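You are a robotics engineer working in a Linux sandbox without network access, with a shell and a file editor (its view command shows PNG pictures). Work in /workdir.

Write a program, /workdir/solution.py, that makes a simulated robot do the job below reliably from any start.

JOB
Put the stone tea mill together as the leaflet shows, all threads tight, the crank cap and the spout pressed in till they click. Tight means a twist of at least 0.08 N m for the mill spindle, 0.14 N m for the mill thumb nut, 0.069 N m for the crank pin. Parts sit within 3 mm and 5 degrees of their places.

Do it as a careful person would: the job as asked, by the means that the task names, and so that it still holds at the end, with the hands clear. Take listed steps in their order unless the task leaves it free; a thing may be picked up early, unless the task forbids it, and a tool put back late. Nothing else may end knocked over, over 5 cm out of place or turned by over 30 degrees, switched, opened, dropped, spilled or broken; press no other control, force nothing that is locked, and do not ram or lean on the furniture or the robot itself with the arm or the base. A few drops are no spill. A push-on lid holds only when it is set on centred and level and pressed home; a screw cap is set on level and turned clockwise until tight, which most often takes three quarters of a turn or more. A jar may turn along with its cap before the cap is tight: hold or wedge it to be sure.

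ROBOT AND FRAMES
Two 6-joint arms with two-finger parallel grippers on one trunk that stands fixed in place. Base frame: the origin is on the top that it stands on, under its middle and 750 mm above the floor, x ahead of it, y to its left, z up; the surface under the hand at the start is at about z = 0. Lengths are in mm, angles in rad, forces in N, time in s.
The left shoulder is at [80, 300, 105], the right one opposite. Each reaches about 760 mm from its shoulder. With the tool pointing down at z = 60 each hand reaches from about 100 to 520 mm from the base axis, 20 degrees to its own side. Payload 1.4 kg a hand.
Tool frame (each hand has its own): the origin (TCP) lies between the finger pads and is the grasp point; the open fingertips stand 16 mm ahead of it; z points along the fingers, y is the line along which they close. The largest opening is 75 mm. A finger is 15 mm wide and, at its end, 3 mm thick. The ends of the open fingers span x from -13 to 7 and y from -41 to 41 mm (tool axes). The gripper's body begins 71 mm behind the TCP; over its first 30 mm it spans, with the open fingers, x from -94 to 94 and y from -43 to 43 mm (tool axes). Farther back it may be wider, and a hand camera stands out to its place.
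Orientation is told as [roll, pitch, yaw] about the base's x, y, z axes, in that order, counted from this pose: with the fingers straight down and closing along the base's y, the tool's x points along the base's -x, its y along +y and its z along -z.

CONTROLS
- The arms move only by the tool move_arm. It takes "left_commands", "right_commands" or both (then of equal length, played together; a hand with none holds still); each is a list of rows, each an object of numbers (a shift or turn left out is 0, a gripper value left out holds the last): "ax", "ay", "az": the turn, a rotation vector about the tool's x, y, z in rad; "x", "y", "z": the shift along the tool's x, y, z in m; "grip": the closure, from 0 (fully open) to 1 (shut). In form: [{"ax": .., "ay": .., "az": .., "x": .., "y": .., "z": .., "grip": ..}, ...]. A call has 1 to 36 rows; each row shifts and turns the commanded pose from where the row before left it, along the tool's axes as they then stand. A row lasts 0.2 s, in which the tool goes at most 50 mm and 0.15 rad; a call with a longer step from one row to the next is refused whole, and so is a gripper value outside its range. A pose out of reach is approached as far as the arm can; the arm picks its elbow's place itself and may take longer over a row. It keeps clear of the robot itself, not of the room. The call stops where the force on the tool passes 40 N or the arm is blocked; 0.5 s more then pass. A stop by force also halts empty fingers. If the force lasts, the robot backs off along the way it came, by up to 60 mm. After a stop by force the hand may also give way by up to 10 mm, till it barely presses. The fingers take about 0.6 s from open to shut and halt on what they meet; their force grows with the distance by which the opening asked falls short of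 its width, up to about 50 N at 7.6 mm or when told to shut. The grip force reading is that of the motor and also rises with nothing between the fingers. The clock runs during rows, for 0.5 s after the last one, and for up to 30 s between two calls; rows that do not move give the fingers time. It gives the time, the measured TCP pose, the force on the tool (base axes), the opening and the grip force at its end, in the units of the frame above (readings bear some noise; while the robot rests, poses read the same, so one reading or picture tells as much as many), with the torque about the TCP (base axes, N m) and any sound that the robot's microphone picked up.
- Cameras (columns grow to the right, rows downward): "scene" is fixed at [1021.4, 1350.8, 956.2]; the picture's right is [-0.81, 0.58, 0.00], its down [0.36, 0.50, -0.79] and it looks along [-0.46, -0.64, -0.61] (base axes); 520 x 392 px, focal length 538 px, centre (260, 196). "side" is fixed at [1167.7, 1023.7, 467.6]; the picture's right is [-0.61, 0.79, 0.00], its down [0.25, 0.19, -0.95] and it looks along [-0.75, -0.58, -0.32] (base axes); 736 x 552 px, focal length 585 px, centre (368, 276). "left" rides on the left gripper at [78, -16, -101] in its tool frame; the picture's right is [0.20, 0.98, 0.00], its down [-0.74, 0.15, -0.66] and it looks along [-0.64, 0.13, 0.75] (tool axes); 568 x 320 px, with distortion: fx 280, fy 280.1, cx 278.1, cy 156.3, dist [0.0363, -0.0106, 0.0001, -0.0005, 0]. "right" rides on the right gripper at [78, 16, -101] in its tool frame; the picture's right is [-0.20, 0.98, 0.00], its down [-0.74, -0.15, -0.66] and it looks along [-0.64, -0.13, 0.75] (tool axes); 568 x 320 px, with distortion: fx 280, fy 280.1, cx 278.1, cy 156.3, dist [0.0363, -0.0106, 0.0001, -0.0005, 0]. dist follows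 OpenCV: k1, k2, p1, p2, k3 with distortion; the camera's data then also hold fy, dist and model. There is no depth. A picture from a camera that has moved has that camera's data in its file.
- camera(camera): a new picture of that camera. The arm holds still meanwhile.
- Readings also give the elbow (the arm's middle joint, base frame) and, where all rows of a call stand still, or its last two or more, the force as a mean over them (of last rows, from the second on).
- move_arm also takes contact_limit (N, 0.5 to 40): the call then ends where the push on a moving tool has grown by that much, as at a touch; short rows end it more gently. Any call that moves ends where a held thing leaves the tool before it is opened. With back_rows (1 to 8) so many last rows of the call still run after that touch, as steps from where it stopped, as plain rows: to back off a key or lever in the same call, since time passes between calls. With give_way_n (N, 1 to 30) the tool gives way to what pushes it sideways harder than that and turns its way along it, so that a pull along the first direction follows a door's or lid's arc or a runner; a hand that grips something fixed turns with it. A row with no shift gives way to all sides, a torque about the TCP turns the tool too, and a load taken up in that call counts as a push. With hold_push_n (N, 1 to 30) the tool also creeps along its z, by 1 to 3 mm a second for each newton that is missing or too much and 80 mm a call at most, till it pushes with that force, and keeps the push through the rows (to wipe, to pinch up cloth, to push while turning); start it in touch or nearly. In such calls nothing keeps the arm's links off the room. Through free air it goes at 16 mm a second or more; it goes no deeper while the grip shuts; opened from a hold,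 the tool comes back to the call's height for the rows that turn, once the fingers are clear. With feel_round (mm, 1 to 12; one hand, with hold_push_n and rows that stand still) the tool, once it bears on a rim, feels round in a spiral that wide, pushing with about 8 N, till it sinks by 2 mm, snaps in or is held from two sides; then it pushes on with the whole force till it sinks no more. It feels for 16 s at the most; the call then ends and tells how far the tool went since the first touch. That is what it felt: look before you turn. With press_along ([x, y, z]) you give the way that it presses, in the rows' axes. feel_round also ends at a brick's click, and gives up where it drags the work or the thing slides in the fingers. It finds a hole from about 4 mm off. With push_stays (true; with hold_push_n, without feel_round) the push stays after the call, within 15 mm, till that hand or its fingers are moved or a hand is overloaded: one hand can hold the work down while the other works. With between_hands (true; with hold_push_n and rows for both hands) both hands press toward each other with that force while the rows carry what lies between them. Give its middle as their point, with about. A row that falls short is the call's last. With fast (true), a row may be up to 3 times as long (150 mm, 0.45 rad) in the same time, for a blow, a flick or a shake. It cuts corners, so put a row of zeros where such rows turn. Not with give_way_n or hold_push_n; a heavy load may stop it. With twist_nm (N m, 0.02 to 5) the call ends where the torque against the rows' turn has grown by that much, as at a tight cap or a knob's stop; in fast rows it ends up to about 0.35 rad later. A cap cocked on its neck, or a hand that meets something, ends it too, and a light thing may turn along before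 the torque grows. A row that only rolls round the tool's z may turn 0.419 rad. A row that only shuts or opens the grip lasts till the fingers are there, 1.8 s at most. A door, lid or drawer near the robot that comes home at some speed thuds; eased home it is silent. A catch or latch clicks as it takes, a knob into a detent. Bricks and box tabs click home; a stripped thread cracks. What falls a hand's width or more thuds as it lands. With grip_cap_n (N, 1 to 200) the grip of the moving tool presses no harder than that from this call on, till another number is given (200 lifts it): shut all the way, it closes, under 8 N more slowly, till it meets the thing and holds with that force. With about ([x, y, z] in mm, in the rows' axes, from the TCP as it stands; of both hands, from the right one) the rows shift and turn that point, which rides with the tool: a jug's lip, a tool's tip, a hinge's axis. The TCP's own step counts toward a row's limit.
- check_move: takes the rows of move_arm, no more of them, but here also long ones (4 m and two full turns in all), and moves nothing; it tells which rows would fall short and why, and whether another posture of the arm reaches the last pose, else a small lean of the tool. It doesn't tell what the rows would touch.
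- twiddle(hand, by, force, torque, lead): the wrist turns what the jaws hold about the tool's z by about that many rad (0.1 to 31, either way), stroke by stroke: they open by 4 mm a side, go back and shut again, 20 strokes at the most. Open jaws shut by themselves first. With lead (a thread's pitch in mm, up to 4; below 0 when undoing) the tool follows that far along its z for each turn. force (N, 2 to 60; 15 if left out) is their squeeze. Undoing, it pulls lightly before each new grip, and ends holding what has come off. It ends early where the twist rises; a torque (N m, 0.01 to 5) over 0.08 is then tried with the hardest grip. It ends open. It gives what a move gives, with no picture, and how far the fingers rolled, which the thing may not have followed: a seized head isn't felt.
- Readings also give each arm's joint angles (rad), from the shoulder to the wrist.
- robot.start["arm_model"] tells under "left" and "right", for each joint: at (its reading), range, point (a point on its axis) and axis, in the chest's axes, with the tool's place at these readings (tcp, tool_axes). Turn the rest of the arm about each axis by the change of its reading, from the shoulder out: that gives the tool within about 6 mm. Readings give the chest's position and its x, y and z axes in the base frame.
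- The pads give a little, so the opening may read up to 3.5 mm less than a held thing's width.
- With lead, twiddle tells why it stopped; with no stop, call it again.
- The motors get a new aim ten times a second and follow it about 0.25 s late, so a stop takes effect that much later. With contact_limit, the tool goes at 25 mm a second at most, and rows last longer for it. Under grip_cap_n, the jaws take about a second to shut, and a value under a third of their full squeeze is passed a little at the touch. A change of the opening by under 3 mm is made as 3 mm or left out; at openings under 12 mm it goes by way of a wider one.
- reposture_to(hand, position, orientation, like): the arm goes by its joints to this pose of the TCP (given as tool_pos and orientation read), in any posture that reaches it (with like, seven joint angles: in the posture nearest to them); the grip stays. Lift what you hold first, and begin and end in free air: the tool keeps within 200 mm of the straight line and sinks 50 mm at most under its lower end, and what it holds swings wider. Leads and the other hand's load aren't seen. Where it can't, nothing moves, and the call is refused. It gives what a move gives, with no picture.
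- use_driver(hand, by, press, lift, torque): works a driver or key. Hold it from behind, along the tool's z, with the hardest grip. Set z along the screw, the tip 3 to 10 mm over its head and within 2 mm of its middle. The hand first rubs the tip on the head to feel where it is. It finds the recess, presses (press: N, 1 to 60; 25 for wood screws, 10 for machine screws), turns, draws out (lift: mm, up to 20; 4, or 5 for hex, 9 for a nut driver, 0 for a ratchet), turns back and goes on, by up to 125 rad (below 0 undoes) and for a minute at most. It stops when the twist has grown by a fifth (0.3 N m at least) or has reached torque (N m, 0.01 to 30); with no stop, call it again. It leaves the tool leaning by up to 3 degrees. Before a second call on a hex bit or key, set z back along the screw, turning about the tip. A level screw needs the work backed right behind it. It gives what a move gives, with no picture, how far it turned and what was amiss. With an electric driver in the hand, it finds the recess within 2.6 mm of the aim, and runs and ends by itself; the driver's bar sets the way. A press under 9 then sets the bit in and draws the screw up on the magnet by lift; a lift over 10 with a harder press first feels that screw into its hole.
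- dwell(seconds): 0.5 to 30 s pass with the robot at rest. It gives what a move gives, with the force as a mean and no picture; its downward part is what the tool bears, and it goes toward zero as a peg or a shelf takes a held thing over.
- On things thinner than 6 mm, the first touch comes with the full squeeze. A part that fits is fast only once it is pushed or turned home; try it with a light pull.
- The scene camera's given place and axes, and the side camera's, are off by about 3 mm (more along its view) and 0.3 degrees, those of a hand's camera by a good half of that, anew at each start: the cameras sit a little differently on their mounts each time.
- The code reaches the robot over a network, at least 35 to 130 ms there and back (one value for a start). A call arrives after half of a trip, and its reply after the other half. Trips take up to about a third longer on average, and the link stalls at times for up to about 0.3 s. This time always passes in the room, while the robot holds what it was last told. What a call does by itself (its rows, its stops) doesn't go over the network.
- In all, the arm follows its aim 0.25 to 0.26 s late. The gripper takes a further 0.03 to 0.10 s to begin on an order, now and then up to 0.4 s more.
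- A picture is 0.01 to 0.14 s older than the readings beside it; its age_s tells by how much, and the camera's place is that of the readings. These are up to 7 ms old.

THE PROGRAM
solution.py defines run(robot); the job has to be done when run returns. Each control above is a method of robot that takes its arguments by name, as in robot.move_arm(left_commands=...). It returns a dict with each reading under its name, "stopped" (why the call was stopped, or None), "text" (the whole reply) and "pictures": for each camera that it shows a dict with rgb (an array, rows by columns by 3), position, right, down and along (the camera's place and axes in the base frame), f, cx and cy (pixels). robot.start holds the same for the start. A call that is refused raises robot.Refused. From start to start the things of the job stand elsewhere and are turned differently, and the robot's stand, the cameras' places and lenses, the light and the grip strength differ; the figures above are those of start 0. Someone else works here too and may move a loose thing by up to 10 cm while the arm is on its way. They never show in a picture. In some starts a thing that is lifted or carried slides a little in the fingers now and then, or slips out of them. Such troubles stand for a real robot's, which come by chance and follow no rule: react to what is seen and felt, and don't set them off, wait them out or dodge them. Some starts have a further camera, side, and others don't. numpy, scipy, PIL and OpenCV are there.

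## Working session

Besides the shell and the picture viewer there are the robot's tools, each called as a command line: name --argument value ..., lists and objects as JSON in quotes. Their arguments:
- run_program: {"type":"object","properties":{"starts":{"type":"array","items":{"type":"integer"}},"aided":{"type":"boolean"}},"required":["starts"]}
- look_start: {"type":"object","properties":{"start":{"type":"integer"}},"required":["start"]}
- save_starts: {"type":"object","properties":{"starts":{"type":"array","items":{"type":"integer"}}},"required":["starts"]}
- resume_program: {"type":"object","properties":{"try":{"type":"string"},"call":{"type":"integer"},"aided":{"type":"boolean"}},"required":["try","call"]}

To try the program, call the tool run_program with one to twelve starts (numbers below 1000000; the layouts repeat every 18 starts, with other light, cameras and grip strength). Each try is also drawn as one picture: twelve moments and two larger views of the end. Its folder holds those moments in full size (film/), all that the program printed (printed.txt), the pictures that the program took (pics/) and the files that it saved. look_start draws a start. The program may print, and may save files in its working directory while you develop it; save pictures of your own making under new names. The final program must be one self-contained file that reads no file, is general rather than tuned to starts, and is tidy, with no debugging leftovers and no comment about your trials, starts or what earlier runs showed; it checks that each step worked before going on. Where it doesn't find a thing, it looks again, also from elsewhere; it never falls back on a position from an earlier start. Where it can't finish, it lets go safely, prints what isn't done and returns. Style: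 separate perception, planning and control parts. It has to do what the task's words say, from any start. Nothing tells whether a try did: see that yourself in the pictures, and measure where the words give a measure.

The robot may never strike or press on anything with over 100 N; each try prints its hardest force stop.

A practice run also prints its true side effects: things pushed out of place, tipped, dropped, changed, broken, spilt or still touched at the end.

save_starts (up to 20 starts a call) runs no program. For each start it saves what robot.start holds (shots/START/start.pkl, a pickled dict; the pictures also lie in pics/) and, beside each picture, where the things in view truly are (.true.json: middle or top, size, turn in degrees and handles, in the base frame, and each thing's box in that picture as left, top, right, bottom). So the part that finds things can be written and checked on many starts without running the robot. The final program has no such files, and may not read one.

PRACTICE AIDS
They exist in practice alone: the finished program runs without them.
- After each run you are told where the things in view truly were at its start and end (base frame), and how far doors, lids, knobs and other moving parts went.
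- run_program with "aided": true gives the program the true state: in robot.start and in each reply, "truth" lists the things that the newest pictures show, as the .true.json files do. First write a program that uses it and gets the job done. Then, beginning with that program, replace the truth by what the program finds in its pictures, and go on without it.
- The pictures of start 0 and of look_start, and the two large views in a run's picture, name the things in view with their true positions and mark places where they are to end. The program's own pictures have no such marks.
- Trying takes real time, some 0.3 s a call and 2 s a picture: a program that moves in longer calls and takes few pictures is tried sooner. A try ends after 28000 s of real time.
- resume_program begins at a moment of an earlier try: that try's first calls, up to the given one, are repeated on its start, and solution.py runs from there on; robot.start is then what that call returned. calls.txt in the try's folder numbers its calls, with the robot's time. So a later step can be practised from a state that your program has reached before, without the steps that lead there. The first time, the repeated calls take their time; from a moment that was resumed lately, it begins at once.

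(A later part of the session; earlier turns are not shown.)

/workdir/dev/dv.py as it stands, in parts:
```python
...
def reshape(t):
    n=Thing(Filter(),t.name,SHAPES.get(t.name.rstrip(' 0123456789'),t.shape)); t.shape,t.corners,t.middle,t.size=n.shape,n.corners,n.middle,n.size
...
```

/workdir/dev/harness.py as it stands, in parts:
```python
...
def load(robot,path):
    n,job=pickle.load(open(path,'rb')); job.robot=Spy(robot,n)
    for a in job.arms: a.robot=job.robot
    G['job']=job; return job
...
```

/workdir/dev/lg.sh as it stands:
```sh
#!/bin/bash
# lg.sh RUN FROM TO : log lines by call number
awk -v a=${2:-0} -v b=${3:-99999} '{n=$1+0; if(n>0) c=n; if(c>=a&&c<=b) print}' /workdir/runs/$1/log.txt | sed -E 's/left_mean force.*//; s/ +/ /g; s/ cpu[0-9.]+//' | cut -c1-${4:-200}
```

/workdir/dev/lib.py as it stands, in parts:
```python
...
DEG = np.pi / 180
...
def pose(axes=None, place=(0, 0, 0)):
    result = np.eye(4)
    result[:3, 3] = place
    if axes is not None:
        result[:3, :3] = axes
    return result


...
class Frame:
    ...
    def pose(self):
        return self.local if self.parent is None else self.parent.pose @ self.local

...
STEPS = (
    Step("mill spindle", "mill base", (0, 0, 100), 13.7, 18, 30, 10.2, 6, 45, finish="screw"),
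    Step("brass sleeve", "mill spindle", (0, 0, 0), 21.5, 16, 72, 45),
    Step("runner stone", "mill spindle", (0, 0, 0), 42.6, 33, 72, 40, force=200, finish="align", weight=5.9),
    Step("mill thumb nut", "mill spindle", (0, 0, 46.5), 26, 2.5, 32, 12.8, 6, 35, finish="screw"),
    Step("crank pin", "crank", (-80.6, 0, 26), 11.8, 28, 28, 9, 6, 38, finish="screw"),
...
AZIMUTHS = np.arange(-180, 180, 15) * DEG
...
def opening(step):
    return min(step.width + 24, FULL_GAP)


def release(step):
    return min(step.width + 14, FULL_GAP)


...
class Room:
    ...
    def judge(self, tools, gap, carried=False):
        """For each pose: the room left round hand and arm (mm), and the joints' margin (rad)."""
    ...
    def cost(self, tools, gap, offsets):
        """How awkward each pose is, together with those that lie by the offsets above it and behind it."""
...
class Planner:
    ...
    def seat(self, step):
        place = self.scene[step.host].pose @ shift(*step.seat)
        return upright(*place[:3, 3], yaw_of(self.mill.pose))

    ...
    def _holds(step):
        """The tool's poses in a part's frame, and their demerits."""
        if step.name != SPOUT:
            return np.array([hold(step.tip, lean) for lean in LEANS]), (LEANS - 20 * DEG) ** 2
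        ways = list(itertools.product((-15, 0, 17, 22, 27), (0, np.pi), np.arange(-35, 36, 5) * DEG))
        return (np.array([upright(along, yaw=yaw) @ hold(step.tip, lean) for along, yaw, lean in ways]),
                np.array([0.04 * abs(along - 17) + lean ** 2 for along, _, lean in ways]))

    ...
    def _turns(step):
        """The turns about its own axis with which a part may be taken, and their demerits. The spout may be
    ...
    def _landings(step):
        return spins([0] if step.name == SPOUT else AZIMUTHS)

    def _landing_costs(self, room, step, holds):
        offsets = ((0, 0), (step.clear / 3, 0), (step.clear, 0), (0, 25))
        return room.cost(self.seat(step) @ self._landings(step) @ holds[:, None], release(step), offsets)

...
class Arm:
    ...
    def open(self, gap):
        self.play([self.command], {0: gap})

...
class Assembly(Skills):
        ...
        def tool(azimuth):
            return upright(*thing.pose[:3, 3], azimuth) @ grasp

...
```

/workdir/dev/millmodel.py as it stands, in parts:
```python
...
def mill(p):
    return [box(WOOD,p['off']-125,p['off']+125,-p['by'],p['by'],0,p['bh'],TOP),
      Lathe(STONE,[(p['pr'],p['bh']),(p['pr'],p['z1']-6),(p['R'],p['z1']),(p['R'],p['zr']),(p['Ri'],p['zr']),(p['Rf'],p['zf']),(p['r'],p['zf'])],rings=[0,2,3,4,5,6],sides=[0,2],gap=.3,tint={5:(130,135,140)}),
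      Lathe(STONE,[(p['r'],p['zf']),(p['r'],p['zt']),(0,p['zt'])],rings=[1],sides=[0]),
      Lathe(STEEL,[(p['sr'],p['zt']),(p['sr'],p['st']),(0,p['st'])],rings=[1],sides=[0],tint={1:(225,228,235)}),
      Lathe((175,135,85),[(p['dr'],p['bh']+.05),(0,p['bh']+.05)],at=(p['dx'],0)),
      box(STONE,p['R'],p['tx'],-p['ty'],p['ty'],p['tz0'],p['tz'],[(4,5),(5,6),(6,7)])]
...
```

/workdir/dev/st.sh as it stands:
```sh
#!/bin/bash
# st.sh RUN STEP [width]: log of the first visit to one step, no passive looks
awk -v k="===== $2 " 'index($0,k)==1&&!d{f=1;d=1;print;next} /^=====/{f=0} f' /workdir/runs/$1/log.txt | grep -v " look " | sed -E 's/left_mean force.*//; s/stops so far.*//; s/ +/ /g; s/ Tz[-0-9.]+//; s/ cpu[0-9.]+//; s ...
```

View /workdir/tmp/a.png

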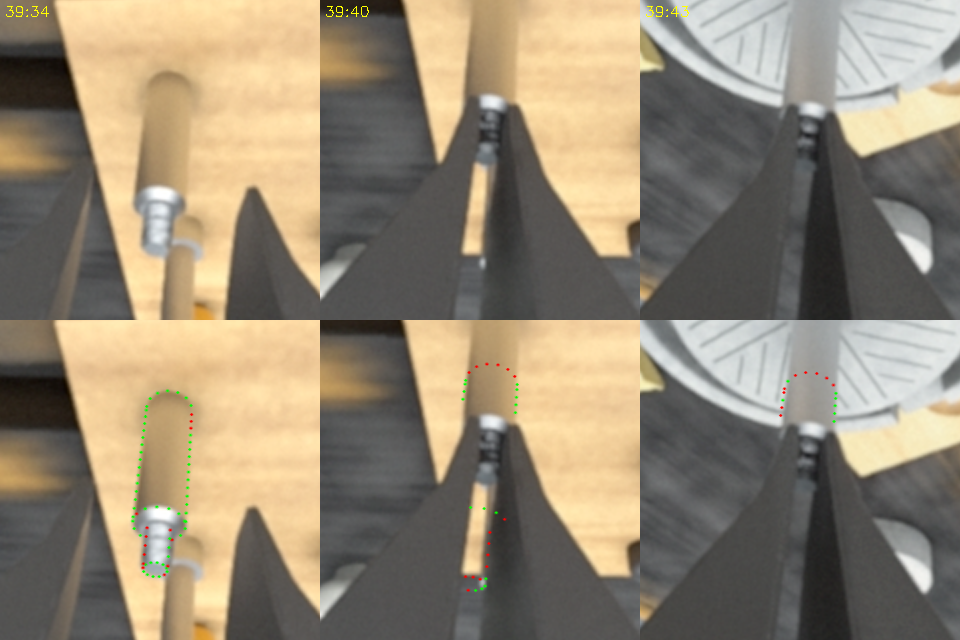

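```bash
cd /workdir; cat > tmp/g1.py <<'P'
import sys; sys.path.insert(0,'/workdir/dev')
from dv import *
n,job=pickle.load(open(sys.argv[1],'rb')); st=STEPS[int(sys.argv[2])]; P=job.planner; th=job.scene[st.name]
print(th.pose, job.mill.pose[:3,3])
holds,dem=P._holds(st); turns,_=P._turns(st)
for arm in job.arms:
    room=P.room(arm,th); print(arm.side, job.scene.estimate.mean[arm.tool.joints])
    print('take',room.cost(th.pose@turns@holds[:,None],opening(st),P.TAKE).min(1))
    print('set',P._landing_costs(room,st,holds).min(1))
    T=(P.seat(st)@P._landings(st)@holds[:,None]); r,m=room.judge(T.reshape(-1,4,4),release(st)); r=np.where(m>.05,r,-99).reshape(len(holds),-1); print(r.max(1),AZIMUTHS[r.argmax(1)]/DEG)
    r,m=room.judge((th.pose@turns@holds[:,None]).reshape(-1,4,4),opening(st)); r=np.where(m>.05,r,-99).reshape(len(holds),-1); print(r.max(1),AZIMUTHS[r.argmax(1)]/DEG)
P
python3 tmp/g1.py runs/014_start47/t633.state 10; dev/st.sh 014_start38 10 | sed -n 1,14p; dev/st.sh 014_start38 11 | sed -n 1,60p | grep -E "plan|TROU|need|push|lower|set_on.slide"; dev/lg.sh 014_start38 808 856 130 | grep -v " look "
```

```text
[[   1.      0.     -0.    369.28]
 [   0.      1.      0.   -889.9 ]
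 [   0.     -0.      1.      0.  ]
 [   0.      0.      0.      1.  ]] [ 306.24 -362.52    0.1 ]
left [-0.02  0.01  0.01  0.04 -0.02  0.02  0.01  0.    0.02  0.    0.    0.  ]
take [inf inf inf inf inf inf]
set [inf inf inf inf inf inf]
[-99. -99. -99. -99. -99. -99.] [-180. -180. -180. -180. -180. -180.]
[-99. -99. -99. -99. -99. -99.] [-180. -180. -180. -180. -180. -180.]
right [-0.01 -0.01 -0.   -0.01 -0.04 -0.09  0.01 -0.    0.02  0.    0.    0.  ]
take [inf inf inf inf inf inf]
set [0.46 0.5  0.77 0.76 0.78 1.61]
[10.35 10.57 10.29 10.12  8.97  8.76] [-30. -30. 150. 150. 135. 135.]
[-99.   -99.   -99.   -99.    10.5   -2.13] [-180. -180. -180. -180.  -60.  -90.]
===== 10 powder sieve
 plan transfer right cost 0.6 stop False
725 r reach_for.travel n31 p(189,207,87) lag(-1.7,1.1,6.0) F(1,3,1) g75.0/0 
 726 need sieve=0.88 guesses 0 moved (0.3,-0.3,-0.0) 0.0deg
727 r reach_for.go n3 p(184,226,42) lag(-1.1,-3.6,2.2) F(-1,-2,-1) g75.0/0 
 728 need sieve=0.90 guesses 0 moved (-0.0,-0.0,-0.0) 0.0deg
729 r reach_for.go n2 p(180,243,29) lag(-1.2,-3.1,2.4) F(-0,-2,-0) g75.0/0 
730 r reach_for.go n1 p(180,244,28) lag(-1.4,-4.7,6.5) F(1,-2,-0) g75.0/0 stopped: out of reach right hand out of reach, approached as far a
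TROUBLE powder sieve | the right arm stopped: out of reach | call 730 in bring.pick.reach_for.go
SAVED t730 call 730 t 1157.6
731 r let_go.open n1 p(180,244,28) lag(-0.1,0.1,0.1) F(-1,-2,-0) g75.0/0 
732 r let_go.go n4 p(187,219,63) lag(-0.1,3.5,-5.4) F(2,5,0) g75.0/0 
 plan transfer right cost 0.9 stop False
734 r reach_for.travel n9 p(164,198,67) lag(0.3,1.3,-5.1) F(0,2,1) g75.0/0 
 plan swing 0 deg
 plan transfer right cost 2.8 stop False
TROUBLE bamboo spout | the right arm has no clear way | call 761 in bring.pick.reach_for.travel
 plan swing 0 deg
 plan transfer left cost 4.2 stop (365,135)
 766 need spout=0.84 guesses 2 moved (0.1,-0.8,0.3) 178.8deg
TROUBLE bamboo spout | the bamboo spout lies otherwise than planned | call 766 in bring.pick.reach_for
 plan swing 0 deg
 plan transfer right cost 1.4 stop False
 771 need spout=0.97 guesses 0 moved (-0.3,-0.0,0.1) 0.2deg
 773 need spout=0.85 guesses 0 moved (0.3,-0.0,0.0) 0.2deg
 779 need spout=0.77 guesses 0 moved (-0.5,-0.1,-0.1) 0.2deg
 782 need spout=0.79 guesses 0 moved (-0.0,-0.1,-0.0) 0.1deg
 782 need base=0.78 guesses 0 moved (0.1,-0.1,-0.0) 0.1deg
 784 need spout=0.82 guesses 0 moved (-0.0,-0.0,-0.0) 0.1deg
788 r lower.slide n5 p(253,-194,90) lag(1.8,2.7,-2.9) F(2,0,0) g21.3/27 rel(2.5,-0.8,7.2)(-0.3,-0.1) 
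789 r set_on.slide n3 p(253,-191,89) lag(1.3,-0.0,-3.8) F(-0,-1,1) g21.3/27 rel(-0.1,-1.2,6.2)(-0.6,-0.1) 
790 r lower.slide n2 p(253,-191,83) lag(1.2,-0.4,-0.7) F(1,-2,5) g21.3/27 rel(0.3,-1.2,-0.0)(-0.7,-0.3) 
 793 need spout=0.97 guesses 0 moved (1.4,-0.8,0.9) 0.7deg
 796 need spout=0.86 guesses 0 moved (-0.3,0.6,-0.4) 0.2deg
799 r press.push n2 p(254,-173,97) lag(4.9,6.1,9.0) F(-1,-1,10) g0.0/2 
800 r press.push n2 p(254,-173,96) lag(7.7,10.7,15.2) F(-0,-2,12) g0.0/2 
801 r press.push n2 p(255,-173,95) lag(10.8,16.1,20.5) F(-0,-2,15) g0.0/2 
802 r press.push n2 p(254,-174,94) lag(13.2,21.1,25.9) F(-0,-3,21) g0.0/2 heard: snap
803 r press.push n5 p(254,-172,96) lag(2.1,1.5,1.8) F(-1,-2,3) g0.0/3 
 806 need spout=0.90 guesses 0 moved (0.3,-0.1,-1.3) 0.7deg
 808 1273.8 r look_out.travel n14 p(251,-75,306) lag(0.4,-1.7,-8.0) F(0,-1,-0) Tz0.00 g75.0/0 
 809 need hopper=0.80 guesses 0 moved (-0.2,-0.2,-0.0) 0.0deg
===== 8 hopper lid
 811 1279.2 r look_out.travel n13 p(324,-98,302) lag(2.0,0.6,-5.9) F(-3,-1,-3) Tz0.02 g75.0/0 
 812 need lid=0.88 guesses 0 moved (0.1,0.1,0.0) 0.0deg
===== 9 powder bowl
 814 1283.7 r look_out.travel n9 p(311,-106,292) lag(2.9,0.7,-6.0) F(0,0,1) Tz0.00 g75.0/0 
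 815 need bowl=0.49 guesses 1 moved (-0.4,-10.3,-0.0) 0.0deg
 plan transfer right cost 1.0 stop False
 817 1289.5 r reach_for.travel n22 p(242,-252,103) lag(2.9,1.9,-4.9) F(-0,1,1) Tz-0.04 g75.0/0 
 818 need bowl=0.47 guesses 1 moved (1.3,11.1,0.0) 0.0deg
 819 1291.6 r reach_for.go n3 p(249,-226,70) lag(3.2,2.1,-3.0) F(0,-1,0) Tz0.03 g75.0/0 
 820 need bowl=0.49 guesses 1 moved (0.9,1.0,-0.0) 0.0deg
 821 1293.2 r reach_for.go n2 p(252,-218,49) lag(2.2,1.5,-4.0) F(-0,-0,1) Tz0.01 g75.0/0 
 822 1294.0 r reach_for.go n1 p(255,-217,45) lag(2.6,0.5,-4.5) F(1,-0,1) Tz0.01 g75.0/0 
 823 1295.4 r pick.close n1 p(253,-217,44) lag(1.5,0.8,-5.5) F(-1,-0,-1) Tz0.01 g57.0/30 
 824 1297.0 r pick.lift n5 p(252,-218,53) lag(0.1,-0.7,-12.6) F(1,0,-4) Tz0.01 g57.0/30 rel(-0.2,-0.4,8.9)(-0.4,0.9) 
 825 1298.2 r lift.go n3 p(244,-216,90) lag(-9.7,0.1,-31.0) F(-0,5,-18) Tz0.01 g56.8/29 rel(-2.3,-10.6,46.1)(-0.4,4.5) 
 826 need bowl=0.27 guesses 7 moved (0.0,0.0,0.0) 0.0deg
 828 1302.5 r set_on.travel n12 p(253,-220,102) lag(-0.9,-0.7,-6.6) F(-2,-1,-2) Tz0.02 g56.8/28 rel(0.3,-0.7,58.1)(0.4,0.5) 
 829 need bowl=0.30 guesses 7 moved (0.0,0.0,0.0) 0.0deg
 829 need base=0.57 guesses 1 moved (-2.6,-2.2,-0.0) 1.7deg
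 830 1304.7 r line_up.go n1 p(250,-220,105) lag(2.3,0.8,-5.3) F(1,0,-0) Tz0.03 g56.8/29 rel(-1.6,3.2,61.5)(0.1,-0.3) 
 831 1305.4 r settle.slide n1 p(246,-221,104) lag(2.3,0.9,-6.0) F(0,-0,-0) Tz-0.02 g56.8/29 rel(-0.1,-0.1,60.7)(0.1,-0.3) 
 832 1306.8 r line_up.go n3 p(246,-233,56) lag(2.5,-11.1,-4.9) F(3,-4,2) Tz0.01 g55.0/30 rel(13.6,0.4,12.4)(-3.0,-0.6) 
 833 1307.8 r settle.slide n2 p(246,-234,54) lag(2.3,-24.8,-7.2) F(1,-10,0) Tz0.04 g55.0/30 rel(16.5,0.5,10.1)(-6.9,-0.9) 
 834 1308.8 r settle.slide n2 p(248,-231,51) lag(4.0,-37.8,-10.2) F(2,-14,-0) Tz0.11 g55.0/29 rel(15.8,2.6,7.4)(-10.3,-1.4) 
 835 1309.7 r settle.slide n2 p(250,-228,52) lag(7.7,-49.7,-13.8) F(3,-14,-2) Tz0.08 g55.0/28 rel(14.5,4.9,8.3)(-13.7,-2.5) 
 836 need bowl=0.45 guesses 7 moved (-2.4,-7.3,0.2) 4.7deg
 837 1312.0 r line_up.go n3 p(250,-221,46) lag(10.9,-54.7,-21.9) F(1,-15,-0) Tz-0.10 g55.0/28 rel(6.7,2.4,0.8)(-3.3,0.6) 
 838 1312.9 r settle.slide n2 p(250,-221,46) lag(13.4,-60.8,-29.3) F(3,-20,-1) Tz0.09 g55.0/28 rel(7.1,2.7,1.1)(-4.5,0.4) 
 839 1313.9 r settle.slide n2 p(236,-205,49) lag(1.1,-51.6,-33.9) F(2,-12,-6) Tz-0.12 g55.0/27 rel(-9.3,-13.5,3.8)(-2.9,3.0) 
 840 1314.9 r settle.slide n2 p(235,-201,56) lag(-12.8,-38.5,-31.7) F(-3,-10,-7) Tz-0.04 g55.0/28 rel(-16.0,-15.9,11.1)(1.0,5.8) 
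 841 1316.5 r lower.slide n5 p(235,-199,50) lag(-12.3,-36.3,-24.2) F(-0,-10,0) Tz0.05 g54.8/27 rel(-18.8,-15.5,5.0)(1.9,6.1) 
 842 1317.4 r line_up.go n2 p(244,-197,56) lag(-15.6,-16.9,-24.7) F(1,-2,-4) Tz0.04 g54.8/26 
 843 1318.6 r settle.slide n3 p(249,-206,61) lag(-14.1,-5.0,-20.1) F(-2,1,-5) Tz-0.04 g54.8/27 rel(-15.8,1.5,16.2)(8.5,0.8) 
 844 1319.6 r settle.slide n2 p(254,-215,63) lag(-8.1,0.1,-13.7) F(-1,0,-2) Tz-0.03 g54.8/27 rel(-7.4,6.8,18.3)(10.6,-0.7) 
 845 1320.5 r settle.slide n2 p(257,-221,63) lag(1.7,1.3,-6.3) F(2,-1,-1) Tz0.03 g54.8/27 rel(-1.9,10.9,19.0)(11.0,-2.8) 
 846 need bowl=0.38 guesses 7 moved (0.0,0.0,0.0) 0.0deg
 847 1323.1 r line_up.go n2 p(246,-216,55) lag(0.9,0.7,-5.6) F(-1,-1,-1) Tz0.02 g54.8/28 rel(-1.0,-0.9,9.6)(0.8,-0.2) 
 848 1323.9 r settle.slide n1 p(247,-216,55) lag(0.2,1.3,-5.7) F(0,1,-1) Tz-0.03 g54.8/27 rel(-0.6,-0.6,9.5)(0.8,-0.3) 
 849 1324.7 r settle.slide n1 p(247,-217,54) lag(-0.2,1.2,-6.1) F(-1,1,0) Tz-0.04 g54.8/27 rel(0.1,-0.4,9.1)(0.6,-0.3) 
 850 1326.1 r lower.slide n4 p(248,-217,48) lag(1.2,1.5,-0.5) F(0,-1,4) Tz-0.01 g54.8/27 rel(-0.2,1.0,3.0)(0.6,-0.3) 
 851 1327.0 r lower.slide n2 p(248,-217,48) lag(1.3,1.3,6.1) F(-1,-2,12) Tz-0.05 g54.8/27 rel(-0.2,1.1,2.6)(0.9,-0.3) 
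 852 1328.4 r let_go.open n1 p(248,-217,48) lag(1.5,1.4,6.6) F(-0,-1,0) Tz0.03 g71.7/0 
 853 1329.8 r let_go.go n4 p(240,-240,76) lag(0.5,2.3,-8.9) F(-0,1,0) Tz-0.02 g71.7/0 
 854 need bowl=0.22 guesses 1 moved (0.0,0.0,0.0) 0.0deg
 DOUBT powder bowl
TROUBLE powder bowl | the powder bowl isn't where it was | call 854 in bring.look
SAVED t854 call 854 t 1329.8
 855 1331.5 r let_go.open n1 p(241,-240,77) lag(1.2,2.5,-7.7) F(-1,-0,-1) Tz0.01 g71.7/0 
 856 1332.9 r let_go.go n4 p(235,-264,119) lag(2.3,2.0,-8.8) F(-2,1,-2) Tz-0.04 g71.7/0 
```

```bash
cd /workdir && ls && wc -l src/*.py
```

```text
build.sh
dev
pics
runs
shots
solution.py
src
start0
tmp
    29 src/00_head.py
   203 src/10_geometry.py
   130 src/20_models.py
    59 src/25_kinematics.py
   505 src/30_perception.py
   201 src/35_finding.py
   424 src/40_planning.py
   140 src/50_control.py
   516 src/60_job.py
  2207 total
```

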